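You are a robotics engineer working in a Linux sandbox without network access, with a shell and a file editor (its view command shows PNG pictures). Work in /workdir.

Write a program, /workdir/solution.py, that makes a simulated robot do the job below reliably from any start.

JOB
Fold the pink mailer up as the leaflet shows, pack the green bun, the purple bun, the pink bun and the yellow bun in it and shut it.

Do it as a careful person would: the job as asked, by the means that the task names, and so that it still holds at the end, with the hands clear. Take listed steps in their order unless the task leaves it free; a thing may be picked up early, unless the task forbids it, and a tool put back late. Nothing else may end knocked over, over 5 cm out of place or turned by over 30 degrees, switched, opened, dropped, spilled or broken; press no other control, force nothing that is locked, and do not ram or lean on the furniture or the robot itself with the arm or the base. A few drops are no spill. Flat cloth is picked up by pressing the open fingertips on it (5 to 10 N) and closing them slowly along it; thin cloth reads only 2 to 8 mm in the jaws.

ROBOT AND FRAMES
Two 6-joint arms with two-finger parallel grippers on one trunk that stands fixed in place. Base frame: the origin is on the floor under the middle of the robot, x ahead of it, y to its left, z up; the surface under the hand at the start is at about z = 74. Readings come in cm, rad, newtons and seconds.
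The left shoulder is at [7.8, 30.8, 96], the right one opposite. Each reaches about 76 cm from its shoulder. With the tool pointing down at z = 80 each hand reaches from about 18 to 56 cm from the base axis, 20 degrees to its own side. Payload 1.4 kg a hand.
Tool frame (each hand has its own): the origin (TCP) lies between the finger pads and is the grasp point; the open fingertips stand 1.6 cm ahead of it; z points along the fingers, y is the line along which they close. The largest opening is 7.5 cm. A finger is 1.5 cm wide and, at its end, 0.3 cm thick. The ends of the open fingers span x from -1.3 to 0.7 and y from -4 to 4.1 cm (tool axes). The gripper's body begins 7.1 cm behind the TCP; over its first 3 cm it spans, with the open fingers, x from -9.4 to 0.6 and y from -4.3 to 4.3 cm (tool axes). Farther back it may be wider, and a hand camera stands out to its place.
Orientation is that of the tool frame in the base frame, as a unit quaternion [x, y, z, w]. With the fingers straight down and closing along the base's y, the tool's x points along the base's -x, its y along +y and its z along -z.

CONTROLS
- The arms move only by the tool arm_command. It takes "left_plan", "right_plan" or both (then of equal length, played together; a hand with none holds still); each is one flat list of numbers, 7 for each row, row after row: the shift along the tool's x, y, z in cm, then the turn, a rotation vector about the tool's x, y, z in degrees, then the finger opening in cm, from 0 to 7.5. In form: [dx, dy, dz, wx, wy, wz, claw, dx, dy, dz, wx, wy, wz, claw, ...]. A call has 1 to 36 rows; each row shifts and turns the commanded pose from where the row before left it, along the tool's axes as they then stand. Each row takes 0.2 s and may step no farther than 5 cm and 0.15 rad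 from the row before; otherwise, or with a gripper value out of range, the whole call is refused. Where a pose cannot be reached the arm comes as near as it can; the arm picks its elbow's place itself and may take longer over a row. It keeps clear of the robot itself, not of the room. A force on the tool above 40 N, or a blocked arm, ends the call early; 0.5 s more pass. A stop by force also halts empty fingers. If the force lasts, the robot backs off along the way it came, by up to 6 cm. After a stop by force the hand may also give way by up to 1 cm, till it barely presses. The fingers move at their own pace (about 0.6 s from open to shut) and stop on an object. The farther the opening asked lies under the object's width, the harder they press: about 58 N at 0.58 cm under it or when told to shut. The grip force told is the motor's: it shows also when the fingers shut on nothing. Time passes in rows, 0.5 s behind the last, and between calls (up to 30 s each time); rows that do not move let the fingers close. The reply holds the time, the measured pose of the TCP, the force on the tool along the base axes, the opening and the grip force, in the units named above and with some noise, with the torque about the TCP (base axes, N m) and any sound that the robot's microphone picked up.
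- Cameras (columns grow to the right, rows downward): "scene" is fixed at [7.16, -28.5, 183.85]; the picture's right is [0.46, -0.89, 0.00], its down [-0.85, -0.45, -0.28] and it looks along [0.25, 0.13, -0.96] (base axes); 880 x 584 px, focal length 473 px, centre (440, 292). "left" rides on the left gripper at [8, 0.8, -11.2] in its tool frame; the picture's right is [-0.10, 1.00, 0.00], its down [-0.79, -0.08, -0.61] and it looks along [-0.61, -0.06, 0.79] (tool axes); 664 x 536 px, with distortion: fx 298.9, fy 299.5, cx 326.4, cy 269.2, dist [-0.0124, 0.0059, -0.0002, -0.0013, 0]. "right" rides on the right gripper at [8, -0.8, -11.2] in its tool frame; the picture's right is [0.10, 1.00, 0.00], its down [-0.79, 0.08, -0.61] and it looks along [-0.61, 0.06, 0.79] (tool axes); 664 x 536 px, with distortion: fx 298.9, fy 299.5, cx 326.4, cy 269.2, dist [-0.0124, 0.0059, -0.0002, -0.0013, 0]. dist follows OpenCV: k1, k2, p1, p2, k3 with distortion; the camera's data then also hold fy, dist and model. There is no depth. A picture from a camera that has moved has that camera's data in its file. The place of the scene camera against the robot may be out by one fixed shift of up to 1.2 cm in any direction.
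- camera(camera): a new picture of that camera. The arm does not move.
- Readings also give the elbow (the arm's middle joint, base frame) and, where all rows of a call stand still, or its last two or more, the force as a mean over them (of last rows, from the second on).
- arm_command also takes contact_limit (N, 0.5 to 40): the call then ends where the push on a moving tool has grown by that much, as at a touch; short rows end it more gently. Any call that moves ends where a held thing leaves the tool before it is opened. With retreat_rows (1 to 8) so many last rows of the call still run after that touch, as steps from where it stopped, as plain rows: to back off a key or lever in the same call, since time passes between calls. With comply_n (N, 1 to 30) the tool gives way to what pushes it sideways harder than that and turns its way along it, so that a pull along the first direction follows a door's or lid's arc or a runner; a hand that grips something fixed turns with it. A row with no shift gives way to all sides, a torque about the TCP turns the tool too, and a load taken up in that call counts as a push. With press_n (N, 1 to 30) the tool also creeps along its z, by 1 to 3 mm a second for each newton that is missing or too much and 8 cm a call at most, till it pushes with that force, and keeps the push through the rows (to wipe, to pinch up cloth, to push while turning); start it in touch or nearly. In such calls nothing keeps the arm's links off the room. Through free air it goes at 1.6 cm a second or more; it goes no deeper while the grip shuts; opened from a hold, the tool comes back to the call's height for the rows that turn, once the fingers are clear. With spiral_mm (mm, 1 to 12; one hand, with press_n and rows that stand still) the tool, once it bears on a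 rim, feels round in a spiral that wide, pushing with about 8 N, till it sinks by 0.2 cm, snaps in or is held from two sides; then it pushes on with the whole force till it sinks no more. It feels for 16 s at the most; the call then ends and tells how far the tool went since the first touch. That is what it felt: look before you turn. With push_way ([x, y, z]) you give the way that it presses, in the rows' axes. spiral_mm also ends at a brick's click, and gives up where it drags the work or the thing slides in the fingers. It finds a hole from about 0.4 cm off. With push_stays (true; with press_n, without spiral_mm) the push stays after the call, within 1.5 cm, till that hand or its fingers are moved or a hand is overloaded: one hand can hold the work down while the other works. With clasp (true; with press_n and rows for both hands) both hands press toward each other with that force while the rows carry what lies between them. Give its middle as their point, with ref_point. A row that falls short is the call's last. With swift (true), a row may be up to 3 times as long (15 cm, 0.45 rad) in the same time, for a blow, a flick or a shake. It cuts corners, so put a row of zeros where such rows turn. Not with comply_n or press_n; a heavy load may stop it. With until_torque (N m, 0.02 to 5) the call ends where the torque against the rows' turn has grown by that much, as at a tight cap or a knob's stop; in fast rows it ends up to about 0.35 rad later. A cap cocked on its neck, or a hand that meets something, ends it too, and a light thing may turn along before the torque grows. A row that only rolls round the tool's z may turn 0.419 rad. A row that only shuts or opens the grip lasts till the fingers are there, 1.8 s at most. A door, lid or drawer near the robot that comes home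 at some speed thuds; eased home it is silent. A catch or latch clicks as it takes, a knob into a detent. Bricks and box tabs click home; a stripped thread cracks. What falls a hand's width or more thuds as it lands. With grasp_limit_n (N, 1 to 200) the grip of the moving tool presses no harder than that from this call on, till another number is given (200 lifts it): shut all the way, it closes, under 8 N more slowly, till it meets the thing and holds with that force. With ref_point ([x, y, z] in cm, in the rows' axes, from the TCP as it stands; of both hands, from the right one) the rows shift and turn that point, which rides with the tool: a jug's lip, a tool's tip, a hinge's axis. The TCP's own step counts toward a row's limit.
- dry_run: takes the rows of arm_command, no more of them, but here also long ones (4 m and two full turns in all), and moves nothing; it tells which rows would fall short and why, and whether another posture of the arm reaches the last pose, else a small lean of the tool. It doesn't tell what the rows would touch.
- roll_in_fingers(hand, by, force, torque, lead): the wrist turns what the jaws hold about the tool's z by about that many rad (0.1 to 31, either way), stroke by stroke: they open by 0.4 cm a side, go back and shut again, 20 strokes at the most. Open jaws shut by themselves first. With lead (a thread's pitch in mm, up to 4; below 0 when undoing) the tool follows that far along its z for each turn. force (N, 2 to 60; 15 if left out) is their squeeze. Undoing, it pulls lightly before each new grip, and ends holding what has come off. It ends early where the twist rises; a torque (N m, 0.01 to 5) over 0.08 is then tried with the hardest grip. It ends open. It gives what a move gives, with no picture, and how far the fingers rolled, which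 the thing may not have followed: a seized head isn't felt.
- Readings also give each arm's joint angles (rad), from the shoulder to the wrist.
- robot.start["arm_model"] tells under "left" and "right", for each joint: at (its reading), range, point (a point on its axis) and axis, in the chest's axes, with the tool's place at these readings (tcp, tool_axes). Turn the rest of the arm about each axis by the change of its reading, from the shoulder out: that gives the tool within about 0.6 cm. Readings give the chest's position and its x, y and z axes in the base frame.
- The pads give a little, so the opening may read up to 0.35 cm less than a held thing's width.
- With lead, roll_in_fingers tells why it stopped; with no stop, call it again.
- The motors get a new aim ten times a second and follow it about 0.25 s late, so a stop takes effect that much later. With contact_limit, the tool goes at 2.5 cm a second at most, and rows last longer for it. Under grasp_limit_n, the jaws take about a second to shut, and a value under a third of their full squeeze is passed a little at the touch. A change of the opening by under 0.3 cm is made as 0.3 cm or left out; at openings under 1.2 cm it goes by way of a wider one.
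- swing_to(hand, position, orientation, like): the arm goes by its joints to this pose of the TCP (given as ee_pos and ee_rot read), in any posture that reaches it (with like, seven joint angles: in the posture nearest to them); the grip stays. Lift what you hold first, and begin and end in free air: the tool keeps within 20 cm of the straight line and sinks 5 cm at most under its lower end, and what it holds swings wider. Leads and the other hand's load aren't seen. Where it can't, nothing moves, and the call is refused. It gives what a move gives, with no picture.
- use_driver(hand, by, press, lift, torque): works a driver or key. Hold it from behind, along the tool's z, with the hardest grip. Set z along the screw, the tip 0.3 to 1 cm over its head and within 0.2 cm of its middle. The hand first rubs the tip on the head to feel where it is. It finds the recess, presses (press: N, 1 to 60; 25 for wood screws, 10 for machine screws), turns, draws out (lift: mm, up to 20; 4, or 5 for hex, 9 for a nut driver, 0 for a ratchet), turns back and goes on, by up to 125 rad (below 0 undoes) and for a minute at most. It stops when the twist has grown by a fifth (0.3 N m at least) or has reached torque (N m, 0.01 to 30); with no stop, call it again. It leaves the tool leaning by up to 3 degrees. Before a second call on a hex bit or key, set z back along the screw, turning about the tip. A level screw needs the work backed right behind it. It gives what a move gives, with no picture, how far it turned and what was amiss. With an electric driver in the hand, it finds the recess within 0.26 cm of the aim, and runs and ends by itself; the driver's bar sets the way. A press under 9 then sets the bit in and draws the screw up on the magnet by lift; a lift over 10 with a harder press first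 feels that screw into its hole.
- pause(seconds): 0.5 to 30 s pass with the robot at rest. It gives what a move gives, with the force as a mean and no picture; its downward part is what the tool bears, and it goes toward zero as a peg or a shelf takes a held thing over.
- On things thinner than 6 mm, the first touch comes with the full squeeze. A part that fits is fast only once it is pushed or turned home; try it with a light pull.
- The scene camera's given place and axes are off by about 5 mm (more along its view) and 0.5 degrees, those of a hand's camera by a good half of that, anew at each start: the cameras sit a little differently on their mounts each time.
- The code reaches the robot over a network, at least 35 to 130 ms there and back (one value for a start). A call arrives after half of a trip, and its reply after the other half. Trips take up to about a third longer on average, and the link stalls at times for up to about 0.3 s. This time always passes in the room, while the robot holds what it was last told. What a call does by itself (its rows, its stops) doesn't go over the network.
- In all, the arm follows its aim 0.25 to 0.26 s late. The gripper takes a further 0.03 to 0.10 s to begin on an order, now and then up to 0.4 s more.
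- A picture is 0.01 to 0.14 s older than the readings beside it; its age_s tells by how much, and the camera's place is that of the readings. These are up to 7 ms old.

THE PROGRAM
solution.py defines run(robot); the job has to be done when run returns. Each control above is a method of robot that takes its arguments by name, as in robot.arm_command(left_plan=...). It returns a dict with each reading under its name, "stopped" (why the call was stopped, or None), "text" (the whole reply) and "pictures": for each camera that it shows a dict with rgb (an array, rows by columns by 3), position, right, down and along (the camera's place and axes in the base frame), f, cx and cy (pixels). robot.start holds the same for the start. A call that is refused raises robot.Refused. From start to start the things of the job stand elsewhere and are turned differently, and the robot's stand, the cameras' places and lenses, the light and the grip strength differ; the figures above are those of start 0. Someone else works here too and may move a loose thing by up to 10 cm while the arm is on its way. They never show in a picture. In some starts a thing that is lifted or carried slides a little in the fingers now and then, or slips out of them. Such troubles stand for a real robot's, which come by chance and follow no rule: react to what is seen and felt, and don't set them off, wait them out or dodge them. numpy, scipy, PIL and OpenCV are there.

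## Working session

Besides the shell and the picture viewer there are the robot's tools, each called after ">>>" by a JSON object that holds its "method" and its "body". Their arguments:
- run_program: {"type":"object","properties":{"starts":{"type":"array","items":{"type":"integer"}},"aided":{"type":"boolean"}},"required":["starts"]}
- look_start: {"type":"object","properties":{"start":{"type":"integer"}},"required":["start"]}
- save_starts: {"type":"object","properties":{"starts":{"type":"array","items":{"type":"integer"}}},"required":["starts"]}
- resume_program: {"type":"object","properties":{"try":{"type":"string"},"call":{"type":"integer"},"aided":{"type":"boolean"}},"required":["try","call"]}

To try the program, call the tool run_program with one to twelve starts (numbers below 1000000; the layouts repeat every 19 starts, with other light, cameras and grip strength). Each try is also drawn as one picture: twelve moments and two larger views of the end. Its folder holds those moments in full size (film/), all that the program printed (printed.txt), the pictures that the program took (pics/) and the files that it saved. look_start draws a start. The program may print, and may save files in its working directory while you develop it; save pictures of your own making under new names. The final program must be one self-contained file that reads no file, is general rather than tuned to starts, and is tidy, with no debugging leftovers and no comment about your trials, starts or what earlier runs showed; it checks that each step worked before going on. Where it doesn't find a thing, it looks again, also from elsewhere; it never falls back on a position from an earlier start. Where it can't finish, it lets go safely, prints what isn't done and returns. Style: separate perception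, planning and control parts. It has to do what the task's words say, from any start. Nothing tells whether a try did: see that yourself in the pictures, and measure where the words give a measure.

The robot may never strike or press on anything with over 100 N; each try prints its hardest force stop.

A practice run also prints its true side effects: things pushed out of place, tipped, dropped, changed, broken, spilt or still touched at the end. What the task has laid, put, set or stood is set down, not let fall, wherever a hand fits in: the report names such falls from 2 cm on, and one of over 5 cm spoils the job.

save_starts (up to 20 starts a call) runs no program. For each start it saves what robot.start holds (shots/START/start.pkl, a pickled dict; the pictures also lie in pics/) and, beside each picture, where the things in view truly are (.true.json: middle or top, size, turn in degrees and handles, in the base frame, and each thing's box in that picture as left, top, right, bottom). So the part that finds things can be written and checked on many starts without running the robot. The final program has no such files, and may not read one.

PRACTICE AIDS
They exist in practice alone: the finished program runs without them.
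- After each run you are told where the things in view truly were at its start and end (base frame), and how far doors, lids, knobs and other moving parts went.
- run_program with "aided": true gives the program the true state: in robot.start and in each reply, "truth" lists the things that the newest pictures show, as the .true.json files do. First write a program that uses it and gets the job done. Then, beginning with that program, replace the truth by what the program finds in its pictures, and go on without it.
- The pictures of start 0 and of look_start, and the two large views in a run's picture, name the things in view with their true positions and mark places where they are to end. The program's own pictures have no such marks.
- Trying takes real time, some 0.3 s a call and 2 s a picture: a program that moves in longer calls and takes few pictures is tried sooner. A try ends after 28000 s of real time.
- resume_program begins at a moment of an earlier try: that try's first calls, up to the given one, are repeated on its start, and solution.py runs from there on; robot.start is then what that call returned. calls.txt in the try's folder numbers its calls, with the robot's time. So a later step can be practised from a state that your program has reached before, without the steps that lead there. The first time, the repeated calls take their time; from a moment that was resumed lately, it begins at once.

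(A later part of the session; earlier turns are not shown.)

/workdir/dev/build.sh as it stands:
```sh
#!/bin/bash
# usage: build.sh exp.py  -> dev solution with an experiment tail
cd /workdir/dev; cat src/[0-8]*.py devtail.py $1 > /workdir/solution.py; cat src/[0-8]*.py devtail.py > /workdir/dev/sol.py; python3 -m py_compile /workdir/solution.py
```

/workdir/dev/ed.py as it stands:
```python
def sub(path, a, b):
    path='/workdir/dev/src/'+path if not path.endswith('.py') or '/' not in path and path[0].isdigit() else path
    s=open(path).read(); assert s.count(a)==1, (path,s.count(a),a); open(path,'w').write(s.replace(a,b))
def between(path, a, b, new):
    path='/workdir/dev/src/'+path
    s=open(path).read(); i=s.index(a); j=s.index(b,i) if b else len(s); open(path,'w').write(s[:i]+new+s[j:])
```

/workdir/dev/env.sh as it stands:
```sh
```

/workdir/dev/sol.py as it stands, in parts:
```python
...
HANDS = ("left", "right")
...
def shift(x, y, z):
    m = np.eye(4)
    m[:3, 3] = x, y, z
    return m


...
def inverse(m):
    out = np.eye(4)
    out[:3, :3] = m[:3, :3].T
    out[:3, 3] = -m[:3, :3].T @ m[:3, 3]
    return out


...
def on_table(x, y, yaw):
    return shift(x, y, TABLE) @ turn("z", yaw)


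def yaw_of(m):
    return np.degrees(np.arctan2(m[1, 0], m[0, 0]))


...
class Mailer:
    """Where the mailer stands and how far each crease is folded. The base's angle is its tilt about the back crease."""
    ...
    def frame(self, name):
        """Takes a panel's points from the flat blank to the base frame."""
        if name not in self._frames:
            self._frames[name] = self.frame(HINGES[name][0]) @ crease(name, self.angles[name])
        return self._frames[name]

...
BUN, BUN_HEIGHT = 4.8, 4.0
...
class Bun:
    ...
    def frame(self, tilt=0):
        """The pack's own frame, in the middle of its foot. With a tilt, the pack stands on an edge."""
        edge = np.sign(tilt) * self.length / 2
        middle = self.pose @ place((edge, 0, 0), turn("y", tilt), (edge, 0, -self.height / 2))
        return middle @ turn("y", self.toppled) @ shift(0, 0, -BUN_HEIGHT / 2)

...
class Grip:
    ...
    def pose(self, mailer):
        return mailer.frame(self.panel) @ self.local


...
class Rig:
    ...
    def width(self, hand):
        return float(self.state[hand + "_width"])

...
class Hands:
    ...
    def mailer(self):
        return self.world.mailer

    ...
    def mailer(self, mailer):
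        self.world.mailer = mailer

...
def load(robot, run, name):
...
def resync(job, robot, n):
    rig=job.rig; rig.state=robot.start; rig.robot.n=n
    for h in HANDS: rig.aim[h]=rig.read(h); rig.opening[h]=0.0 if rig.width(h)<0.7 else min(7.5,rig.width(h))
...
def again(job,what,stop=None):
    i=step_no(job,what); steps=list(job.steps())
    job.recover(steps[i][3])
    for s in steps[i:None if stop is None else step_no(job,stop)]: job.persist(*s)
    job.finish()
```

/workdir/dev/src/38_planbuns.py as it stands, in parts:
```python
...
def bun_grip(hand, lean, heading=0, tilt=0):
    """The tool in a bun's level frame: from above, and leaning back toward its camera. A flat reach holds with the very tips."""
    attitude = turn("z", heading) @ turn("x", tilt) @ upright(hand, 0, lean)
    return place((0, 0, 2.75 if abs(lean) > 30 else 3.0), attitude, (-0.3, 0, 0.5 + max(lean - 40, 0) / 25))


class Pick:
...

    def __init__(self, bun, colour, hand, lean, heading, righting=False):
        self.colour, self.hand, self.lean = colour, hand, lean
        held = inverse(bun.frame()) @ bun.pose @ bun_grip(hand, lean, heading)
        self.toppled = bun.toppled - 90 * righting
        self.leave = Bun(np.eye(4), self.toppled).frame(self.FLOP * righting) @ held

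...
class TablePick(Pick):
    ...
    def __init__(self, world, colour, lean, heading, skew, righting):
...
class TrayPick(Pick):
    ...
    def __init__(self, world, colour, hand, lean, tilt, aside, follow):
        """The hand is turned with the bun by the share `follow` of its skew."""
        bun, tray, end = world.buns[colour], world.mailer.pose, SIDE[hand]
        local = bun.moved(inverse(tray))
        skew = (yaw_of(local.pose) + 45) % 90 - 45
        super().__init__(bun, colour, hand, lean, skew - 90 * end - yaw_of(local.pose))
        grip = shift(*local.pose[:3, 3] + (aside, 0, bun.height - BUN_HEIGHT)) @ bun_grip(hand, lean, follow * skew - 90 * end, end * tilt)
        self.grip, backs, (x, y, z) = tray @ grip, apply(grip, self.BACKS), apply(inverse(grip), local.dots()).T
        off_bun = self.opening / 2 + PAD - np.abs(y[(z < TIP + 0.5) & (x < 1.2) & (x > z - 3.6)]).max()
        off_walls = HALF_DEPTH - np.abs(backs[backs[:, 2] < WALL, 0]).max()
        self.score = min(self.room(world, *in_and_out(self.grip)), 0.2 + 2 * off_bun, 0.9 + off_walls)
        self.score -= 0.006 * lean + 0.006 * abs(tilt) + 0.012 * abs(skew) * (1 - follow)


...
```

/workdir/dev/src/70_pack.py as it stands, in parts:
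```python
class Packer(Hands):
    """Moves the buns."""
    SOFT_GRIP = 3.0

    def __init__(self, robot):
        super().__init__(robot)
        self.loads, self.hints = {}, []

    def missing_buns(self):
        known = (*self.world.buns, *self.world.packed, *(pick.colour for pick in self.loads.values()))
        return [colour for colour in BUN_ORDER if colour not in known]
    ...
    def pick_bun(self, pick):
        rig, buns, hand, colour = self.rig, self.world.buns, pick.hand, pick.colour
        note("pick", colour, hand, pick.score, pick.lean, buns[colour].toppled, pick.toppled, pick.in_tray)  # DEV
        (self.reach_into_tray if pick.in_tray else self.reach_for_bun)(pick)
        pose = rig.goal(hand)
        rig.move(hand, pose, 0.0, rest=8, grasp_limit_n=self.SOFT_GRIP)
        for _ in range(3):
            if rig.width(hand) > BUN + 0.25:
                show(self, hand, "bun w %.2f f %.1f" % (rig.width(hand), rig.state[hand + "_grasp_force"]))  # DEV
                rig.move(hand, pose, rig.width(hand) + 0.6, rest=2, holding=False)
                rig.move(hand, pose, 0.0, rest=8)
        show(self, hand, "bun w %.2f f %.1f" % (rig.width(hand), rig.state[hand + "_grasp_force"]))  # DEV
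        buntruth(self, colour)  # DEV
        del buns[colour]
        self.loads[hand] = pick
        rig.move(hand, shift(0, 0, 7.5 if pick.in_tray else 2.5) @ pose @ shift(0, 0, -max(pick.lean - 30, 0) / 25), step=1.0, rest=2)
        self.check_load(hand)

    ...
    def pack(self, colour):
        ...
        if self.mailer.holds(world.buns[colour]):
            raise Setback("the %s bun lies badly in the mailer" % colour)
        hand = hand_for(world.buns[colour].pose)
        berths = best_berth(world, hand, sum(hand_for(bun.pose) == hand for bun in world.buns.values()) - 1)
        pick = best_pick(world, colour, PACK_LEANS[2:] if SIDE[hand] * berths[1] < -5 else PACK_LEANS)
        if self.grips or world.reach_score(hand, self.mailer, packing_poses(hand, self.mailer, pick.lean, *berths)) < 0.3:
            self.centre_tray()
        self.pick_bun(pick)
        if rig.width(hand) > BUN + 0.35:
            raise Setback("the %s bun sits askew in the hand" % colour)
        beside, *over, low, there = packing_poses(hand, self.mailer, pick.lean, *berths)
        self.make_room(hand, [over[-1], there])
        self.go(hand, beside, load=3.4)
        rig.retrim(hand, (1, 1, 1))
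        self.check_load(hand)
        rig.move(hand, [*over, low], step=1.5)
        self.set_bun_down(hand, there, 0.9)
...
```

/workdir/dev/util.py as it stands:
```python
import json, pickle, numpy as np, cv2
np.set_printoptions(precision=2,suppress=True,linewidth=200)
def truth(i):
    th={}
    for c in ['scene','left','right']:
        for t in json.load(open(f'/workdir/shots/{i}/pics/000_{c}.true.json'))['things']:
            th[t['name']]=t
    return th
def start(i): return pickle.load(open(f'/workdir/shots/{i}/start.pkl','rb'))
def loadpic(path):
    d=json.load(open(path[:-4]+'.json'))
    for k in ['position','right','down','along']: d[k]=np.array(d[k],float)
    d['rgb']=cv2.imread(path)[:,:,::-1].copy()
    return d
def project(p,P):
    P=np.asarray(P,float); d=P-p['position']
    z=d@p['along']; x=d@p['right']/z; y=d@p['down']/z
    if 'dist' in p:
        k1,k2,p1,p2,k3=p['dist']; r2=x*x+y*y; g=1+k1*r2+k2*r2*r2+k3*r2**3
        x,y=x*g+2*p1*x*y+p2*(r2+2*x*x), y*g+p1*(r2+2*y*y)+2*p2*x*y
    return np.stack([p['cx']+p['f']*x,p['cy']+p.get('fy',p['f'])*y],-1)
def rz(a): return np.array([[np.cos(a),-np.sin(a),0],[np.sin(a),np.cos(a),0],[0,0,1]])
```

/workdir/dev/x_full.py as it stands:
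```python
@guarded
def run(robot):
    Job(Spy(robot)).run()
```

```bash
cd /workdir/dev; . ./env.sh; cat > e1.py <<'E'
from ed import *
sub('38_planbuns.py','''heading, righting=False):
        self.colour, self.hand, self.lean = colour, hand, lean
        held = inverse(bun.frame()) @ bun.pose @ bun_grip(hand, lean, heading)''','''heading, righting=False, higher=0.0):
        self.colour, self.hand, self.lean = colour, hand, lean
        held = inverse(bun.frame()) @ bun.pose @ shift(0, 0, higher) @ bun_grip(hand, lean, heading)''')
sub('38_planbuns.py','''        skew = (yaw_of(local.pose) + 45) % 90 - 45
        super().__init__(bun, colour, hand, lean, skew - 90 * end - yaw_of(local.pose))
        grip = shift(*local.pose[:3, 3] + (aside, 0, bun.height - BUN_HEIGHT)) @''','''        skew, higher = (yaw_of(local.pose) + 45) % 90 - 45, bun.height - BUN_HEIGHT
        super().__init__(bun, colour, hand, lean, skew - 90 * end - yaw_of(local.pose), higher=higher)
        grip = shift(*local.pose[:3, 3] + (aside, 0, higher)) @''')
sub('70_pack.py','if rig.width(hand) > BUN + 0.25:','if rig.width(hand) > self.ASKEW:')
sub('70_pack.py','if rig.width(hand) > BUN + 0.35:','if rig.width(hand) > self.ASKEW:')
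sub('70_pack.py','SOFT_GRIP = 3.0','SOFT_GRIP, ASKEW = 3.0, BUN + 0.35')
E
python3 e1.py; cat > x_a.py <<'E'
@guarded
def run(robot):
    job=load(robot,'077_start24','fold_tuck'); resync(job,robot,536); job.idle=set(HANDS); job.grips={}
    job.mailer=Mailer(on_table(30.76,12.02,4.9),dict(job.mailer.angles,lid=41,tuck=105))
    job.TRIES=2
    again(job,'shut the lid')
E
./build.sh x_a.py; sed -n 530,538p ../runs/077_start24/calls.txt
```

```text
530 861.5 s arm_command
531 861.5 s camera
532 863.6 s arm_command
533 864.9 s arm_command
534 868.4 s arm_command
535 868.4 s camera
536 868.5 s camera
537 868.7 s camera
538 875.8 s arm_command
```

>>> {"method": "resume_program", "body": {"try": "077_start24", "call": 536, "aided": true}}

```text
start 24: the program ran to its end; ended at 940 s after 63 calls; force stops 0; side effects: none; picture: runs/082_start24/film.png
truly, at the start (base frame, cm): pink mailer middle [39.1, -12.3, 74.1], turned -76.0 degrees; green bun middle [47.1, 12.8, 76.0], turned -119.0 degrees; pink mailer inside top [39.5, -12.2, 74.3], turned -76.0 degrees; purple bun middle [62.0, 20.3, 76.0], turned -139.0 degrees; pink bun middle [34.3, -45.2, 76.0], turned 13.0 degrees; yellow bun middle [45.3, -49.1, 76.0], turned 125.0 degrees; pink mailer right front ear middle [34.9, -28.6, 74.1], turned to -0.0 degrees (shut 90.0, open 0.0); pink mailer right outer wall middle [43.1, -27.8, 74.1], turned to -0.0 degrees (shut 90.0, open 0.0); pink mailer right wall top middle [43.9, -31.1, 74.1], turned to -0.0 degrees (shut 90.0, open 0.0); pink mailer right inner wall middle [44.8, -34.4, 74.1], turned to -0.0 degrees (shut 90.0, open 0.0); pink mailer front wall middle [31.1, -14.3, 74.1], turned to 0.0 degrees (shut 90.0, open 0.0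); pink mailer right back ear middle [50.7, -24.5, 74.1], turned to 0.0 degrees (shut 90.0, open 0.0); pink mailer left inner wall middle [33.5, 9.9, 74.1], turned to -0.0 degrees (shut 90.0, open 0.0); pink mailer back wall middle [47.2, -10.2, 74.1], turned to -0.0 degrees (shut 90.0, open 0.0); pink mailer left wall top middle [34.3, 6.6, 74.1], turned to -0.0 degrees (shut 90.0, open 0.0); pink mailer right lid wing middle [58.5, -21.8, 74.1], turned to 0.0 degrees (shut 90.0, open 0.0)
truly, at the end (base frame, cm): pink mailer left wall top middle [29.2, 24.4, 80.5], turned to 88.0 degrees (shut 90.0, open 0.0); pink mailer left outer wall middle [29.2, 24.7, 77.3], turned to 89.6 degrees (shut 90.0, open 0.0); pink mailer left lid wing middle [29.4, 23.6, 77.9], turned to 89.3 degrees (shut 90.0, open 0.0); pink mailer left front ear middle [26.3, 24.2, 77.2], turned to 89.4 degrees (shut 90.0, open 0.0); pink mailer lid middle [30.2, 11.9, 80.2], turned to 91.4 degrees (shut 90.0, open 0.0); pink mailer front wall middle [24.9, 11.5, 77.3], turned to 89.2 degrees (shut 90.0, open 0.0); pink mailer tuck flap middle [25.2, 11.5, 77.2], turned to 88.2 degrees (shut 90.0, open 0.0); pink mailer back wall middle [35.2, 12.3, 77.3], turned to 91.2 degrees (shut 90.0, open 0.0)
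truly, parts that move: pink mailer right front ear turns from 90 (shut) to 0 (open) degrees: -0 at the start, -1.2 to 152.9 on the way, 89.4 at the end; pink mailer right outer wall turns from 90 (shut) to 0 (open) degrees: -0 at the start, -0 to 90.4 on the way, 89.6 at the end; pink mailer right wall top turns from 90 (shut) to 0 (open) degrees: -0 at the start, -0 to 94.2 on the way, 92.3 at the end; pink mailer right inner wall turns from 90 (shut) to 0 (open) degrees: -0 at the start, -0 to 110.2 on the way, 87 at the end; pink mailer front wall turns from 90 (shut) to 0 (open) degrees: 0 at the start, 0 to 138.5 on the way, 89.2 at the end; pink mailer right back ear turns from 90 (shut) to 0 (open) degrees: 0 at the start, -11.5 to 159.8 on the way, 89.5 at the end; pink mailer left inner wall turns from 90 (shut) to 0 (open) degrees: -0 at the start, -0 to 111.1 on the way, 91.4 at the end; pink mailer back wall turns from 90 (shut) to 0 (open) degrees: -0 at the start, -0 to 138.6 on the way, 91.2 at the end
```

```bash
cd /workdir/dev; . ./env.sh; ./build.sh x_full.py; timeout 500 python3 fake.py 10 4 2>&1 | tail -8 | cut -c1-200
```

```text
Traceback (most recent call last):
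  File "/workdir/dev/fake.py", line 66, in <module>
    attempt(int(i.rstrip('v')),lambda job:job.run(1),True,i.endswith('v')); sys.stdout.flush()
    ~~~~~~~^^^^^^^^^^^^^^^^^^^^^^^^^^^^^^^^^^^^^^^^^^^^^^^^^^^^^^^^^^^^^^^
  File "/workdir/dev/fake.py", line 57, in attempt
    if l.startswith(('!!','no way','XX')) or (l.startswith(('stand','best pose','scoop')) and float(l.split()[-1])<0.3) or (l.startswith(('pick','siding')) and float(l.split()[2])<0.2):
                                                                                                                                                                ~~~~~^^^^^^^^^^^^^^
ValueError: could not convert string to float: 'left'
```

```bash
cd /workdir/dev; . ./env.sh; sed -i 's/note("pick", colour, hand, pick.score,/note("pick", colour, pick.score, hand,/' src/70_pack.py; ./build.sh x_full.py; timeout 300 python3 fake.py 10 2>&1 | tail -8 | cut -c1-200
```

```text
10 ok t 700 calls 361 cpu 56
     ## raise the front and back walls 0 stand [36  8 10] [36.  8. 10.] 0.17
```

>>> {"method": "run_program", "body": {"starts": [26,28,48,31,34,35,36,37,42,43,46,52], "aided": true}}

```text
start 26: the program ran to its end; ended at 909 s after 578 calls; force stops 0; side effects: none; picture: runs/083_start26/film.png
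truly, at the start (base frame, cm): pink mailer middle [38.2, -9.4, 74.1], turned -112.0 degrees; green bun middle [55.5, 29.6, 76.0], turned 94.0 degrees; pink mailer inside top [38.6, -9.6, 74.3], turned -112.0 degrees; purple bun middle [60.1, 17.3, 76.0], turned -8.0 degrees; pink bun middle [66.5, -33.9, 76.0], turned 95.0 degrees; yellow bun middle [53.2, -44.2, 76.0], turned 170.0 degrees; pink mailer right front ear middle [25.1, -20.1, 74.1], turned to -0.0 degrees (shut 90.0, open 0.0); pink mailer right outer wall middle [32.2, -24.3, 74.1], turned to -0.0 degrees (shut 90.0, open 0.0); pink mailer right wall top middle [31.0, -27.5, 74.1], turned to -0.0 degrees (shut 90.0, open 0.0); pink mailer front wall middle [30.5, -6.3, 74.1], turned to 0.0 degrees (shut 90.0, open 0.0); pink mailer right inner wall middle [29.7, -30.6, 74.1], turned to -0.0 degrees (shut 90.0, open 0.0); pink mailer right back ear middle [40.3, -26.1, 74.1], turned to 0.0 degrees (shut 90.0, open 0.0); pink mailer back wall middle [45.9, -12.5, 74.1], turned to -0.0 degrees (shut 90.0, open 0.0); pink mailer right lid wing middle [48.2, -28.5, 74.1], turned to 0.0 degrees (shut 90.0, open 0.0); pink mailer lid middle [53.5, -15.5, 74.1], turned to -0.0 degrees (shut 90.0, open 0.0); pink mailer left front ear middle [36.1, 7.3, 74.1], turned to -0.0 degrees (shut 90.0, open 0.0)
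truly, at the end (base frame, cm): pink mailer left wall top middle [28.2, 25.7, 80.5], turned to 87.8 degrees (shut 90.0, open 0.0); pink mailer left outer wall middle [28.1, 26.1, 77.3], turned to 89.6 degrees (shut 90.0, open 0.0); pink mailer left lid wing middle [28.4, 24.9, 77.9], turned to 90.6 degrees (shut 90.0, open 0.0); pink mailer left front ear middle [25.3, 25.3, 77.2], turned to 89.4 degrees (shut 90.0, open 0.0); pink mailer lid middle [29.9, 13.3, 80.2], turned to 91.4 degrees (shut 90.0, open 0.0); pink mailer back wall middle [34.9, 14.0, 77.3], turned to 91.2 degrees (shut 90.0, open 0.0); pink mailer front wall middle [24.7, 12.6, 77.3], turned to 89.2 degrees (shut 90.0, open 0.0); pink mailer tuck flap middle [25.0, 12.7, 77.2], turned to 88.2 degrees (shut 90.0, open 0.0); pink mailer right wall top middle [31.5, 0.9, 80.5], turned to 88.1 degrees (shut 90.0, open 0.0)
truly, parts that move: pink mailer right front ear turns from 90 (shut) to 0 (open) degrees: -0 at the start, -11.9 to 153.5 on the way, 89.5 at the end; pink mailer right outer wall turns from 90 (shut) to 0 (open) degrees: -0 at the start, -0 to 90.4 on the way, 89.6 at the end; pink mailer right wall top turns from 90 (shut) to 0 (open) degrees: -0 at the start, -0 to 89.3 on the way, 88.1 at the end; pink mailer front wall turns from 90 (shut) to 0 (open) degrees: 0 at the start, 0 to 138.7 on the way, 89.2 at the end; pink mailer right inner wall turns from 90 (shut) to 0 (open) degrees: -0 at the start, -0 to 110.2 on the way, 91.2 at the end; pink mailer right back ear turns from 90 (shut) to 0 (open) degrees: 0 at the start, 0 to 156.8 on the way, 89.4 at the end; pink mailer back wall turns from 90 (shut) to 0 (open) degrees: -0 at the start, -0 to 138.3 on the way, 91.2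 at the end; pink mailer right lid wing turns from 90 (shut) to 0 (open) degrees: 0 at the start, -1.2 to 150.4 on the way, 89.1 at the end
could not clear the table: the green bun is not as it was seen

start 28: the program ran to its end; ended at 944 s after 561 calls; force stops 0; side effects: none; picture: runs/083_start28/film.png
truly, at the start (base frame, cm): pink mailer middle [34.2, 0.5, 74.1], turned -108.0 degrees; green bun middle [32.3, 31.4, 76.0], turned 59.0 degrees; pink mailer inside top [34.6, 0.4, 74.3], turned -108.0 degrees; purple bun middle [57.6, 23.8, 76.0], turned -121.0 degrees; pink bun middle [48.1, -28.5, 76.0], turned -37.0 degrees; yellow bun middle [38.8, -46.1, 76.0], turned -74.0 degrees; pink mailer left front ear middle [31.1, 17.1, 74.1], turned to -0.0 degrees (shut 90.0, open 0.0); pink mailer left outer wall middle [39.3, 15.7, 74.1], turned to -0.0 degrees (shut 90.0, open 0.0); pink mailer front wall middle [26.3, 3.1, 74.1], turned to 0.0 degrees (shut 90.0, open 0.0); pink mailer left wall top middle [40.4, 19.0, 74.1], turned to -0.0 degrees (shut 90.0, open 0.0); pink mailer left inner wall middle [41.4, 22.2, 74.1], turned to -0.0 degrees (shut 90.0, open 0.0); pink mailer left back ear middle [46.6, 11.9, 74.1], turned to 0.0 degrees (shut 90.0, open 0.0); pink mailer back wall middle [42.1, -2.1, 74.1], turned to -0.0 degrees (shut 90.0, open 0.0); pink mailer left lid wing middle [54.2, 8.6, 74.1], turned to 0.0 degrees (shut 90.0, open 0.0); pink mailer lid middle [49.8, -4.7, 74.1], turned to -0.0 degrees (shut 90.0, open 0.0); pink mailer right front ear middle [21.8, -11.0, 74.1], turned to -0.0 degrees (shut 90.0, open 0.0)
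truly, at the end (base frame, cm): pink mailer middle [30.8, 11.5, 74.1], turned -86.0 degrees; pink mailer left wall top middle [29.9, 24.0, 80.4], turned to 93.1 degrees (shut 90.0, open 0.0); pink mailer left outer wall middle [29.9, 24.3, 77.3], turned to 89.6 degrees (shut 90.0, open 0.0); pink mailer left front ear middle [27.0, 23.7, 77.2], turned to 89.4 degrees (shut 90.0, open 0.0); pink mailer left lid wing middle [30.1, 23.1, 77.9], turned to 90.7 degrees (shut 90.0, open 0.0); pink mailer left inner wall middle [29.9, 23.6, 77.3], turned to 86.3 degrees (shut 90.0, open 0.0); pink mailer lid middle [30.9, 11.5, 80.2], turned to 91.4 degrees (shut 90.0, open 0.0); pink mailer front wall middle [25.7, 11.1, 77.3], turned to 89.2 degrees (shut 90.0, open 0.0); pink mailer tuck flap middle [26.0, 11.1, 77.2], turned to 88.2 degrees (shut 90.0, open 0.0); pink mailer back wall middle [35.9, 11.9, 77.3], turned to 91.2 degrees (shut 90.0, open 0.0)
truly, parts that move: pink mailer left front ear turns from 90 (shut) to 0 (open) degrees: -0 at the start, -5.7 to 152.7 on the way, 89.4 at the end; pink mailer left outer wall turns from 90 (shut) to 0 (open) degrees: -0 at the start, -0 to 90.4 on the way, 89.6 at the end; pink mailer front wall turns from 90 (shut) to 0 (open) degrees: 0 at the start, 0 to 138.6 on the way, 89.2 at the end; pink mailer left wall top turns from 90 (shut) to 0 (open) degrees: -0 at the start, -0 to 98.8 on the way, 93.1 at the end; pink mailer left inner wall turns from 90 (shut) to 0 (open) degrees: -0 at the start, -0 to 110.9 on the way, 86.3 at the end; pink mailer left back ear turns from 90 (shut) to 0 (open) degrees: 0 at the start, -11.7 to 154 on the way, 89.4 at the end; pink mailer back wall turns from 90 (shut) to 0 (open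) degrees: -0 at the start, -0 to 138.6 on the way, 91.2 at the end; pink mailer left lid wing turns from 90 (shut) to 0 (open) degrees: 0 at the start, -6.4 to 154.4 on the way, 90.7 at the end

start 48: the program ran to its end; ended at 997 s after 614 calls; force stops 0; side effects: none; picture: runs/083_start48/film.png
truly, at the start (base frame, cm): pink mailer middle [41.0, 1.7, 74.1], turned -106.0 degrees; green bun middle [75.7, 27.8, 76.0], turned 62.0 degrees; pink mailer inside top [41.4, 1.6, 74.3], turned -106.0 degrees; purple bun middle [49.6, 37.4, 76.0], turned -148.0 degrees; pink bun middle [64.3, -37.5, 76.0], turned -14.0 degrees; yellow bun middle [57.8, -24.8, 76.0], turned -115.0 degrees; pink mailer right inner wall middle [34.7, -20.3, 74.1], turned to -0.0 degrees (shut 90.0, open 0.0); pink mailer left front ear middle [37.3, 18.1, 74.1], turned to -0.0 degrees (shut 90.0, open 0.0); pink mailer left inner wall middle [47.4, 23.7, 74.1], turned to -0.0 degrees (shut 90.0, open 0.0); pink mailer right wall top middle [35.6, -17.0, 74.1], turned to -0.0 degrees (shut 90.0, open 0.0); pink mailer left wall top middle [46.4, 20.4, 74.1], turned to -0.0 degrees (shut 90.0, open 0.0); pink mailer right outer wall middle [36.6, -13.7, 74.1], turned to -0.0 degrees (shut 90.0, open 0.0); pink mailer left outer wall middle [45.5, 17.1, 74.1], turned to -0.0 degrees (shut 90.0, open 0.0); pink mailer right back ear middle [44.8, -14.7, 74.1], turned to 0.0 degrees (shut 90.0, open 0.0)
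truly, at the end (base frame, cm): pink mailer middle [32.7, 11.9, 74.1], turned -88.0 degrees; pink mailer left wall top middle [32.2, 24.4, 80.4], turned to 92.8 degrees (shut 90.0, open 0.0); pink mailer left front ear middle [29.3, 24.3, 77.2], turned to 89.4 degrees (shut 90.0, open 0.0); pink mailer left outer wall middle [32.2, 24.7, 77.3], turned to 89.6 degrees (shut 90.0, open 0.0); pink mailer left lid wing middle [32.4, 23.6, 78.0], turned to 89.0 degrees (shut 90.0, open 0.0); pink mailer left inner wall middle [32.2, 24.0, 77.4], turned to 86.5 degrees (shut 90.0, open 0.0); pink mailer lid middle [32.8, 11.9, 80.3], turned to 90.3 degrees (shut 90.0, open 0.0); pink mailer tuck flap middle [27.8, 11.7, 77.4], turned to 89.4 degrees (shut 90.0, open 0.0); pink mailer front wall middle [27.5, 11.7, 77.3], turned to 89.1 degrees (shut 90.0, open 0.0); pink mailer back wall middle [37.8, 12.1, 77.3], turned to 91.2 degrees (shut 90.0, open 0.0); pink mailer right wall top middle [33.2, -0.6, 80.5], turned to 89.5 degrees (shut 90.0, open 0.0)
truly, parts that move: pink mailer right inner wall turns from 90 (shut) to 0 (open) degrees: -0 at the start, -0 to 110.6 on the way, 89.8 at the end; pink mailer left front ear turns from 90 (shut) to 0 (open) degrees: -0 at the start, -4.2 to 154.3 on the way, 89.4 at the end; pink mailer left inner wall turns from 90 (shut) to 0 (open) degrees: -0 at the start, -0 to 108.9 on the way, 86.5 at the end; pink mailer right wall top turns from 90 (shut) to 0 (open) degrees: -0 at the start, -0 to 90.8 on the way, 89.5 at the end; pink mailer left wall top turns from 90 (shut) to 0 (open) degrees: -0 at the start, -0 to 94 on the way, 92.8 at the end; pink mailer right outer wall turns from 90 (shut) to 0 (open) degrees: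 -0 at the start, -0 to 90.4 on the way, 89.6 at the end; pink mailer left outer wall turns from 90 (shut) to 0 (open) degrees: -0 at the start, -0 to 90.4 on the way, 89.6 at the end; pink mailer right back ear turns from 90 (shut) to 0 (open) degrees: 0 at the start, 0 to 157 on the way, 89.4 at the end
could not pack the green bun: the arm was stopped: stopped in row 7 (left hand): the held thing left the tool; the commanded pose is now the measured one
could not pack the purple bun: the arm was stopped: stopped in row 10 (left hand): the held thing left the tool; the commanded pose is now the measured one

start 31: the program ran to its end; ended at 974 s after 611 calls; force stops 1, the hardest at 40 N; side effects: none; picture: runs/083_start31/film.png
truly, at the start (base frame, cm): pink mailer middle [29.2, -5.6, 74.1], turned -63.0 degrees; green bun middle [28.9, 19.3, 76.0], turned -106.0 degrees; pink mailer inside top [29.5, -5.4, 74.3], turned -63.0 degrees; purple bun middle [32.0, 26.8, 76.0], turned 81.0 degrees; pink bun middle [50.2, -29.8, 76.0], turned -56.0 degrees; yellow bun middle [33.3, -42.1, 76.0], turned 104.0 degrees; pink mailer left outer wall middle [21.8, 8.7, 74.1], turned to -0.0 degrees (shut 90.0, open 0.0); pink mailer left back ear middle [29.7, 11.3, 74.1], turned to 0.0 degrees (shut 90.0, open 0.0); pink mailer left wall top middle [20.2, 11.8, 74.1], turned to -0.0 degrees (shut 90.0, open 0.0); pink mailer back wall middle [36.6, -1.7, 74.1], turned to -0.0 degrees (shut 90.0, open 0.0); pink mailer left front ear middle [15.2, 3.8, 74.1], turned to -0.0 degrees (shut 90.0, open 0.0); pink mailer left inner wall middle [18.7, 14.8, 74.1], turned to -0.0 degrees (shut 90.0, open 0.0); pink mailer left lid wing middle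 [37.4, 14.4, 74.1], turned to 0.0 degrees (shut 90.0, open 0.0); pink mailer front wall middle [21.8, -9.4, 74.1], turned to 0.0 degrees (shut 90.0, open 0.0); pink mailer right front ear middle [28.7, -22.4, 74.1], turned to -0.0 degrees (shut 90.0, open 0.0); pink mailer right outer wall middle [36.5, -19.8, 74.1], turned to -0.0 degrees (shut 90.0, open 0.0)
truly, at the end (base frame, cm): pink mailer left wall top middle [28.6, 24.7, 80.4], turned to 93.0 degrees (shut 90.0, open 0.0); pink mailer left outer wall middle [28.6, 25.0, 77.3], turned to 89.6 degrees (shut 90.0, open 0.0); pink mailer left lid wing middle [28.8, 23.9, 77.9], turned to 89.6 degrees (shut 90.0, open 0.0); pink mailer left inner wall middle [28.7, 24.3, 77.3], turned to 86.3 degrees (shut 90.0, open 0.0); pink mailer left front ear middle [25.7, 24.4, 77.2], turned to 89.5 degrees (shut 90.0, open 0.0); pink mailer lid middle [29.7, 12.2, 80.2], turned to 91.4 degrees (shut 90.0, open 0.0); pink mailer back wall middle [34.7, 12.6, 77.3], turned to 91.2 degrees (shut 90.0, open 0.0); pink mailer front wall middle [24.5, 11.7, 77.3], turned to 89.2 degrees (shut 90.0, open 0.0); pink mailer tuck flap middle [24.8, 11.8, 77.2], turned to 88.2 degrees (shut 90.0, open 0.0); pink mailer right wall top middle [30.7, -0.3, 80.4], turned to 91.0 degrees (shut 90.0, open 0.0)
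truly, parts that move: pink mailer left outer wall turns from 90 (shut) to 0 (open) degrees: -0 at the start, -0 to 90.4 on the way, 89.6 at the end; pink mailer left back ear turns from 90 (shut) to 0 (open) degrees: 0 at the start, -0.1 to 154.4 on the way, 89.4 at the end; pink mailer left wall top turns from 90 (shut) to 0 (open) degrees: -0 at the start, -0 to 98.7 on the way, 93 at the end; pink mailer back wall turns from 90 (shut) to 0 (open) degrees: -0 at the start, -0 to 139.9 on the way, 91.2 at the end; pink mailer left front ear turns from 90 (shut) to 0 (open) degrees: -0 at the start, -11 to 152.8 on the way, 89.5 at the end; pink mailer left inner wall turns from 90 (shut) to 0 (open) degrees: -0 at the start, -0 to 108.3 on the way, 86.3 at the end; pink mailer left lid wing turns from 90 (shut) to 0 (open) degrees: 0 at the start, -1.5 to 152.7 on the way, 89.6 at the end; pink mailer front wall turns from 90 (shut) to 0 (open) degrees: 0 at the start, 0 to 137.7 on the way, 89.2 at the end
could not clear the table: the purple bun is not as it was seen
could not raise the front and back walls: the crease of the left back ear stands at only 0 degrees
could not raise the front and back walls: the arm was stopped: stopped in row 4 (left hand): the force on the tool passed its limit at 40 N (the readings are from after the stop); the commanded pose is now the measured one

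start 34: the program ran to its end; ended at 1019 s after 645 calls; force stops 0; side effects: none; picture: runs/083_start34/film.png
truly, at the start (base frame, cm): pink mailer middle [28.3, -6.1, 74.1], turned -77.0 degrees; green bun middle [27.4, 32.7, 76.0], turned -146.0 degrees; pink mailer inside top [28.7, -6.0, 74.3], turned -77.0 degrees; purple bun middle [50.2, 18.0, 76.0], turned 141.0 degrees; pink bun middle [18.9, -44.8, 76.0], turned -56.0 degrees; yellow bun middle [52.3, -30.0, 76.0], turned -165.0 degrees; pink mailer right outer wall middle [31.8, -21.7, 74.1], turned to -0.0 degrees (shut 90.0, open 0.0); pink mailer right wall top middle [32.6, -25.1, 74.1], turned to -0.0 degrees (shut 90.0, open 0.0); pink mailer left outer wall middle [24.9, 9.5, 74.1], turned to -0.0 degrees (shut 90.0, open 0.0); pink mailer right inner wall middle [33.3, -28.4, 74.1], turned to -0.0 degrees (shut 90.0, open 0.0); pink mailer left back ear middle [33.1, 10.1, 74.1], turned to 0.0 degrees (shut 90.0, open 0.0); pink mailer right back ear middle [39.5, -18.7, 74.1], turned to 0.0 degrees (shut 90.0, open 0.0); pink mailer left wall top middle [24.1, 12.9, 74.1], turned to -0.0 degrees (shut 90.0, open 0.0); pink mailer right front ear middle [23.6, -22.3, 74.1], turned to -0.0 degrees (shut 90.0, open 0.0); pink mailer left front ear middle [17.2, 6.6, 74.1], turned to -0.0 degrees (shut 90.0, open 0.0); pink mailer left inner wall middle [23.4, 16.3, 74.1], turned to -0.0 degrees (shut 90.0, open 0.0)
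truly, at the end (base frame, cm): pink mailer left wall top middle [31.4, 25.6, 80.5], turned to 86.4 degrees (shut 90.0, open 0.0); pink mailer left outer wall middle [31.4, 26.0, 77.3], turned to 89.6 degrees (shut 90.0, open 0.0); pink mailer left front ear middle [28.4, 25.6, 77.2], turned to 89.4 degrees (shut 90.0, open 0.0); pink mailer left lid wing middle [31.5, 24.8, 78.0], turned to 90.1 degrees (shut 90.0, open 0.0); pink mailer left inner wall middle [31.4, 25.2, 77.4], turned to 93.0 degrees (shut 90.0, open 0.0); pink mailer lid middle [31.3, 13.1, 80.3], turned to 90.8 degrees (shut 90.0, open 0.0); pink mailer tuck flap middle [26.3, 13.2, 77.3], turned to 88.8 degrees (shut 90.0, open 0.0); pink mailer front wall middle [26.0, 13.2, 77.3], turned to 89.2 degrees (shut 90.0, open 0.0); pink mailer back wall middle [36.3, 13.0, 77.3], turned to 91.2 degrees (shut 90.0, open 0.0); pink mailer right wall top middle [31.1, 0.6, 80.4], turned to 91.0 degrees (shut 90.0, open 0.0)
truly, parts that move: pink mailer right outer wall turns from 90 (shut) to 0 (open) degrees: -0 at the start, -0 to 90.4 on the way, 89.6 at the end; pink mailer right wall top turns from 90 (shut) to 0 (open) degrees: -0 at the start, -0 to 99 on the way, 91 at the end; pink mailer left outer wall turns from 90 (shut) to 0 (open) degrees: -0 at the start, -0 to 90.4 on the way, 89.6 at the end; pink mailer right inner wall turns from 90 (shut) to 0 (open) degrees: -0 at the start, -0 to 112.1 on the way, 88.3 at the end; pink mailer left back ear turns from 90 (shut) to 0 (open) degrees: 0 at the start, 0 to 153.5 on the way, 89.4 at the end; pink mailer right back ear turns from 90 (shut) to 0 (open) degrees: 0 at the start, -10.7 to 152.9 on the way, 89.4 at the end; pink mailer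 left wall top turns from 90 (shut) to 0 (open) degrees: -0 at the start, -0 to 98.9 on the way, 86.4 at the end; pink mailer right front ear turns from 90 (shut) to 0 (open) degrees: -0 at the start, -5.9 to 153.1 on the way, 89.5 at the end
could not pack the green bun: the arm was stopped: stopped in row 6 (left hand): the held thing left the tool; the commanded pose is now the measured one

start 35: the program ran to its end; ended at 571 s after 345 calls; force stops 1, the hardest at 48 N; side effects: none; picture: runs/083_start35/film.png
truly, at the start (base frame, cm): pink mailer middle [36.0, 8.3, 74.1], turned -73.0 degrees; green bun middle [36.2, 39.8, 76.0], turned 33.0 degrees; pink mailer inside top [36.4, 8.5, 74.3], turned -73.0 degrees; purple bun middle [52.9, 37.8, 76.0], turned -112.0 degrees; pink bun middle [51.1, -30.8, 76.0], turned 21.0 degrees; yellow bun middle [29.3, -25.6, 76.0], turned -26.0 degrees; pink mailer left outer wall middle [31.5, 23.7, 74.1], turned to -0.0 degrees (shut 90.0, open 0.0); pink mailer left wall top middle [30.5, 27.0, 74.1], turned to -0.0 degrees (shut 90.0, open 0.0); pink mailer right front ear middle [32.4, -8.1, 74.1], turned to -0.0 degrees (shut 90.0, open 0.0); pink mailer left inner wall middle [29.5, 30.3, 74.1], turned to -0.0 degrees (shut 90.0, open 0.0); pink mailer left front ear middle [24.0, 20.2, 74.1], turned to -0.0 degrees (shut 90.0, open 0.0); pink mailer left back ear middle [39.6, 24.8, 74.1], turned to 0.0 degrees (shut 90.0, open 0.0); pink mailer front wall middle [28.1, 6.0, 74.1], turned to 0.0 degrees (shut 90.0, open 0.0); pink mailer right outer wall middle [40.6, -7.0, 74.1], turned to -0.0 degrees (shut 90.0, open 0.0); pink mailer right wall top middle [41.6, -10.3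, 74.1], turned to -0.0 degrees (shut 90.0, open 0.0); pink mailer right inner wall middle [42.5, -13.6, 74.1], turned to -0.0 degrees (shut 90.0, open 0.0)
truly, at the end (base frame, cm): pink mailer middle [34.2, 10.3, 74.1], turned -93.0 degrees; green bun middle [37.9, 46.4, 76.0], turned 38.0 degrees; pink mailer inside top [34.6, 10.3, 74.3], turned -93.0 degrees; purple bun middle [48.6, 48.9, 76.0], turned -90.0 degrees; pink bun middle [48.7, -48.2, 76.0], turned 0.0 degrees; yellow bun middle [30.6, -48.4, 76.0], turned 0.0 degrees; pink mailer left inner wall middle [35.5, 31.7, 79.4], turned to 1.2 degrees (shut 90.0, open 0.0); pink mailer left wall top middle [35.3, 28.8, 77.6], turned to 1.1 degrees (shut 90.0, open 0.0); pink mailer left front ear middle [31.5, 23.0, 77.5], turned to 90.2 degrees (shut 90.0, open 0.0); pink mailer left outer wall middle [35.1, 25.8, 75.8], turned to 30.8 degrees (shut 90.0, open 0.0); pink mailer left lid wing middle [45.3, 23.7, 84.0], turned to 1.3 degrees (shut 90.0, open 0.0); pink mailer left back ear middle [38.8, 22.6, 77.7], turned to 89.3 degrees (shut 90.0, open 0.0); pink mailer front wall middle [28.5, 10.6, 77.2], turned to 79.9 degrees (shut 90.0, open 0.0); pink mailer right inner wall middle [33.2, -7.1, 82.7], turned to -3.2 degrees (shut 90.0, open 0.0); pink mailer right wall top middle [33.3, -6.5, 79.4], turned to 33.5 degrees (shut 90.0, open 0.0); pink mailer lid middle [44.5, 9.7, 83.9], turned to -23.4 degrees (shut 90.0, open 0.0)
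truly, parts that move: pink mailer left outer wall turns from 90 (shut) to 0 (open) degrees: -0 at the start, -0 to 87 on the way, 30.8 at the end; pink mailer left wall top turns from 90 (shut) to 0 (open) degrees: -0 at the start, -0 to 7.4 on the way, 1.1 at the end; pink mailer right front ear turns from 90 (shut) to 0 (open) degrees: -0 at the start, -4.7 to 153.9 on the way, 90.7 at the end; pink mailer left inner wall turns from 90 (shut) to 0 (open) degrees: -0 at the start, -0 to 6.6 on the way, 1.2 at the end; pink mailer left front ear turns from 90 (shut) to 0 (open) degrees: -0 at the start, -11.8 to 153.3 on the way, 90.2 at the end; pink mailer left back ear turns from 90 (shut) to 0 (open) degrees: 0 at the start, 0 to 152.3 on the way, 89.3 at the end; pink mailer front wall turns from 90 (shut) to 0 (open) degrees: 0 at the start, 0 to 137.9 on the way, 79.9 at the end; pink mailer right outer wall turns from 90 (shut) to 0 (open) degrees: -0 at the start, -0 to 90.5 on the way, 50.3 at the end
could not lock the right end: the arm was stopped: stopped in row 27 (right hand): the force on the tool passed its limit at 48 N (the readings are from after the stop); the commanded pose is now the measured one
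could not lock the right end: the mailer was not made out
could not lock the right end: the mailer was not made out
could not lock the right end: the mailer was not made out
could not lock the right end: the mailer was not made out
could not lock the right end: the mailer was not made out
could not lock the right end: the mailer was not made out
could not lock the right end: the mailer was not made out
could not lock the right end: the mailer was not made out
could not lock the right end: the mailer was not made out
not done: lock the right end; lock the left end; pack the green bun; pack the purple bun; pack the pink bun; pack the yellow bun; fold the right wing; fold the left wing; fold the tuck; shut the lid

start 36: the program ran to its end; ended at 943 s after 569 calls; force stops 0; side effects: none; picture: runs/083_start36/film.png
truly, at the start (base frame, cm): pink mailer middle [38.4, 9.4, 74.1], turned -114.0 degrees; green bun middle [25.8, 40.0, 76.0], turned 109.0 degrees; pink mailer inside top [38.8, 9.2, 74.3], turned -114.0 degrees; purple bun middle [39.7, 38.6, 76.0], turned 129.0 degrees; pink bun middle [23.9, -22.9, 76.0], turned 172.0 degrees; yellow bun middle [40.3, -30.4, 76.0], turned -14.0 degrees; pink mailer right wall top middle [30.6, -8.5, 74.1], turned to -0.0 degrees (shut 90.0, open 0.0); pink mailer right inner wall middle [29.3, -11.6, 74.1], turned to -0.0 degrees (shut 90.0, open 0.0); pink mailer right outer wall middle [32.0, -5.3, 74.1], turned to -0.0 degrees (shut 90.0, open 0.0); pink mailer right back ear middle [40.0, -7.4, 74.1], turned to 0.0 degrees (shut 90.0, open 0.0); pink mailer right front ear middle [25.0, -0.9, 74.1], turned to -0.0 degrees (shut 90.0, open 0.0); pink mailer right lid wing middle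 [47.9, -10.0, 74.1], turned to 0.0 degrees (shut 90.0, open 0.0); pink mailer left front ear middle [36.8, 26.2, 74.1], turned to -0.0 degrees (shut 90.0, open 0.0); pink mailer back wall middle [46.0, 6.1, 74.1], turned to -0.0 degrees (shut 90.0, open 0.0); pink mailer front wall middle [30.8, 12.7, 74.1], turned to 0.0 degrees (shut 90.0, open 0.0); pink mailer left outer wall middle [44.8, 24.1, 74.1], turned to -0.0 degrees (shut 90.0, open 0.0)
truly, at the end (base frame, cm): pink mailer left wall top middle [29.4, 24.7, 80.4], turned to 92.9 degrees (shut 90.0, open 0.0); pink mailer left outer wall middle [29.4, 25.1, 77.3], turned to 89.6 degrees (shut 90.0, open 0.0); pink mailer left lid wing middle [29.6, 23.9, 77.9], turned to 90.2 degrees (shut 90.0, open 0.0); pink mailer left front ear middle [26.5, 24.5, 77.2], turned to 89.4 degrees (shut 90.0, open 0.0); pink mailer left inner wall middle [29.5, 24.4, 77.4], turned to 86.5 degrees (shut 90.0, open 0.0); pink mailer lid middle [30.3, 12.3, 80.2], turned to 91.4 degrees (shut 90.0, open 0.0); pink mailer front wall middle [25.1, 11.9, 77.3], turned to 89.2 degrees (shut 90.0, open 0.0); pink mailer tuck flap middle [25.4, 11.9, 77.2], turned to 88.2 degrees (shut 90.0, open 0.0); pink mailer back wall middle [35.3, 12.6, 77.3], turned to 91.2 degrees (shut 90.0, open 0.0); pink mailer right wall top middle [31.1, -0.2, 80.5], turned to 89.4 degrees (shut 90.0, open 0.0)
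truly, parts that move: pink mailer right wall top turns from 90 (shut) to 0 (open) degrees: -0 at the start, -0 to 90.7 on the way, 89.4 at the end; pink mailer right inner wall turns from 90 (shut) to 0 (open) degrees: -0 at the start, -0 to 111.2 on the way, 89.9 at the end; pink mailer right outer wall turns from 90 (shut) to 0 (open) degrees: -0 at the start, -0 to 90.4 on the way, 89.6 at the end; pink mailer right back ear turns from 90 (shut) to 0 (open) degrees: 0 at the start, 0 to 155 on the way, 89.4 at the end; pink mailer right front ear turns from 90 (shut) to 0 (open) degrees: -0 at the start, -10.9 to 154.4 on the way, 89.4 at the end; pink mailer right lid wing turns from 90 (shut) to 0 (open) degrees: 0 at the start, -1.8 to 148.4 on the way, 89.1 at the end; pink mailer left front ear turns from 90 (shut) to 0 (open) degrees: -0 at the start, -5.3 to 153.4 on the way, 89.4 at the end; pink mailer back wall turns from 90 (shut) to 0 (open) degrees: -0 at the start, -0 to 138.6 on the way, 91.2 at the end

start 37: the program ran to its end; ended at 924 s after 549 calls; force stops 0; side effects: none; picture: runs/083_start37/film.png
truly, at the start (base frame, cm): pink mailer middle [36.3, 8.7, 74.1], turned -82.0 degrees; green bun middle [41.4, 47.6, 76.0], turned 105.0 degrees; pink mailer inside top [36.7, 8.7, 74.3], turned -82.0 degrees; purple bun middle [51.0, 37.4, 76.0], turned -26.0 degrees; pink bun middle [55.3, -26.5, 76.0], turned -106.0 degrees; yellow bun middle [43.5, -42.3, 76.0], turned -21.0 degrees; pink mailer right front ear middle [30.2, -7.0, 74.1], turned to -0.0 degrees (shut 90.0, open 0.0); pink mailer right wall top middle [38.9, -10.7, 74.1], turned to -0.0 degrees (shut 90.0, open 0.0); pink mailer right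 inner wall middle [39.3, -14.0, 74.1], turned to -0.0 degrees (shut 90.0, open 0.0); pink mailer right outer wall middle [38.4, -7.2, 74.1], turned to -0.0 degrees (shut 90.0, open 0.0); pink mailer right back ear middle [46.3, -4.9, 74.1], turned to 0.0 degrees (shut 90.0, open 0.0); pink mailer front wall middle [28.1, 7.6, 74.1], turned to 0.0 degrees (shut 90.0, open 0.0); pink mailer left inner wall middle [33.3, 31.3, 74.1], turned to -0.0 degrees (shut 90.0, open 0.0); pink mailer right lid wing middle [54.4, -3.1, 74.1], turned to 0.0 degrees (shut 90.0, open 0.0); pink mailer back wall middle [44.5, 9.7, 74.1], turned to -0.0 degrees (shut 90.0, open 0.0); pink mailer left wall top middle [33.7, 28.0, 74.1], turned to -0.0 degrees (shut 90.0, open 0.0)
truly, at the end (base frame, cm): pink mailer left wall top middle [27.9, 27.8, 80.5], turned to 89.3 degrees (shut 90.0, open 0.0); pink mailer left outer wall middle [27.8, 28.1, 77.3], turned to 89.6 degrees (shut 90.0, open 0.0); pink mailer left lid wing middle [28.1, 26.9, 77.9], turned to 91.3 degrees (shut 90.0, open 0.0); pink mailer left front ear middle [25.0, 27.4, 77.2], turned to 89.4 degrees (shut 90.0, open 0.0); pink mailer lid middle [29.5, 15.4, 80.2], turned to 91.2 degrees (shut 90.0, open 0.0); pink mailer back wall middle [34.6, 16.1, 77.3], turned to 91.2 degrees (shut 90.0, open 0.0); pink mailer tuck flap middle [24.7, 14.7, 77.2], turned to 88.4 degrees (shut 90.0, open 0.0); pink mailer front wall middle [24.4, 14.7, 77.3], turned to 89.2 degrees (shut 90.0, open 0.0); pink mailer right wall top middle [31.2, 3.0, 80.5], turned to 88.2 degrees (shut 90.0, open 0.0); pink mailer right inner wall middle [31.1, 3.4, 77.4], turned to 91.1 degrees (shut 90.0, open 0.0); pink mailer right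 outer wall middle [31.2, 2.6, 77.3], turned to 89.6 degrees (shut 90.0, open 0.0)
truly, parts that move: pink mailer right front ear turns from 90 (shut) to 0 (open) degrees: -0 at the start, -6 to 153.2 on the way, 89.4 at the end; pink mailer right wall top turns from 90 (shut) to 0 (open) degrees: -0 at the start, -0 to 97.4 on the way, 88.2 at the end; pink mailer right inner wall turns from 90 (shut) to 0 (open) degrees: -0 at the start, -0 to 110.3 on the way, 91.1 at the end; pink mailer right outer wall turns from 90 (shut) to 0 (open) degrees: -0 at the start, -0 to 90.4 on the way, 89.6 at the end; pink mailer right back ear turns from 90 (shut) to 0 (open) degrees: 0 at the start, -10.9 to 155.7 on the way, 89.4 at the end; pink mailer front wall turns from 90 (shut) to 0 (open) degrees: 0 at the start, 0 to 138.8 on the way, 89.2 at the end; pink mailer left inner wall turns from 90 (shut) to 0 (open) degrees: -0 at the start, -0 to 110.6 on the way, 90.1 at the end; pink mailer right lid wing turns from 90 (shut) to 0 (open) degrees: 0 at the start, -5.9 to 155 on the way, 90.9 at the end

start 42: the program ran to its end; ended at 908 s after 576 calls; force stops 0; side effects: none; picture: runs/083_start42/film.png
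truly, at the start (base frame, cm): pink mailer middle [24.9, 6.2, 74.1], turned -104.0 degrees; green bun middle [32.5, 38.5, 76.0], turned 86.0 degrees; pink mailer inside top [25.3, 6.2, 74.3], turned -104.0 degrees; purple bun middle [45.0, 27.2, 76.0], turned -23.0 degrees; pink bun middle [28.5, -24.5, 76.0], turned -25.0 degrees; yellow bun middle [25.2, -42.7, 76.0], turned -44.0 degrees; pink mailer left back ear middle [36.3, 18.7, 74.1], turned to 0.0 degrees (shut 90.0, open 0.0); pink mailer left outer wall middle [28.7, 21.8, 74.1], turned to -0.0 degrees (shut 90.0, open 0.0); pink mailer left lid wing middle [44.2, 16.0, 74.1], turned to 0.0 degrees (shut 90.0, open 0.0); pink mailer left wall top middle [29.5, 25.2, 74.1], turned to -0.0 degrees (shut 90.0, open 0.0); pink mailer left inner wall middle [30.3, 28.5, 74.1], turned to -0.0 degrees (shut 90.0, open 0.0); pink mailer back wall middle [33.0, 4.3, 74.1], turned to -0.0 degrees (shut 90.0, open 0.0); pink mailer left front ear middle [20.4, 22.5, 74.1], turned to -0.0 degrees (shut 90.0, open 0.0); pink mailer lid middle [40.9, 2.4, 74.1], turned to -0.0 degrees (shut 90.0, open 0.0); pink mailer right back ear middle [29.4, -10.0, 74.1], turned to 0.0 degrees (shut 90.0, open 0.0); pink mailer right outer wall middle [21.2, -9.3, 74.1], turned to -0.0 degrees (shut 90.0, open 0.0)
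truly, at the end (base frame, cm): pink mailer left wall top middle [29.5, 25.5, 80.4], turned to 92.2 degrees (shut 90.0, open 0.0); pink mailer left outer wall middle [29.5, 25.8, 77.3], turned to 89.6 degrees (shut 90.0, open 0.0); pink mailer left lid wing middle [29.7, 24.7, 77.9], turned to 90.2 degrees (shut 90.0, open 0.0); pink mailer left front ear middle [26.6, 25.2, 77.2], turned to 89.4 degrees (shut 90.0, open 0.0); pink mailer left inner wall middle [29.6, 25.1, 77.4], turned to 87.2 degrees (shut 90.0, open 0.0); pink mailer lid middle [30.7, 13.0, 80.2], turned to 91.4 degrees (shut 90.0, open 0.0); pink mailer front wall middle [25.5, 12.6, 77.3], turned to 89.2 degrees (shut 90.0, open 0.0); pink mailer tuck flap middle [25.8, 12.6, 77.2], turned to 88.2 degrees (shut 90.0, open 0.0); pink mailer back wall middle [35.7, 13.5, 77.3], turned to 91.2 degrees (shut 90.0, open 0.0); pink mailer right wall top middle [31.8, 0.6, 80.5], turned to 85.0 degrees (shut 90.0, open 0.0)
truly, parts that move: pink mailer left back ear turns from 90 (shut) to 0 (open) degrees: 0 at the start, -10.9 to 153.6 on the way, 89.4 at the end; pink mailer left outer wall turns from 90 (shut) to 0 (open) degrees: -0 at the start, -0 to 90.4 on the way, 89.6 at the end; pink mailer left lid wing turns from 90 (shut) to 0 (open) degrees: 0 at the start, -11 to 153.8 on the way, 90.2 at the end; pink mailer left wall top turns from 90 (shut) to 0 (open) degrees: -0 at the start, -0 to 99 on the way, 92.2 at the end; pink mailer left inner wall turns from 90 (shut) to 0 (open) degrees: -0 at the start, -0 to 110.6 on the way, 87.2 at the end; pink mailer back wall turns from 90 (shut) to 0 (open) degrees: -0 at the start, -0 to 137.9 on the way, 91.2 at the end; pink mailer left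 front ear turns from 90 (shut) to 0 (open) degrees: -0 at the start, -1.2 to 154 on the way, 89.4 at the end; pink mailer lid turns from 90 (shut) to 0 (open) degrees: -0 at the start, -2.2 to 91.4 on the way, 91.4 at the end
could not pack the pink bun: the arm was stopped: stopped in row 5 (right hand): the held thing left the tool; the commanded pose is now the measured one

start 43: the program ran to its end; ended at 1086 s after 664 calls; force stops 1, the hardest at 42 N; side effects: none; picture: runs/083_start43/film.png
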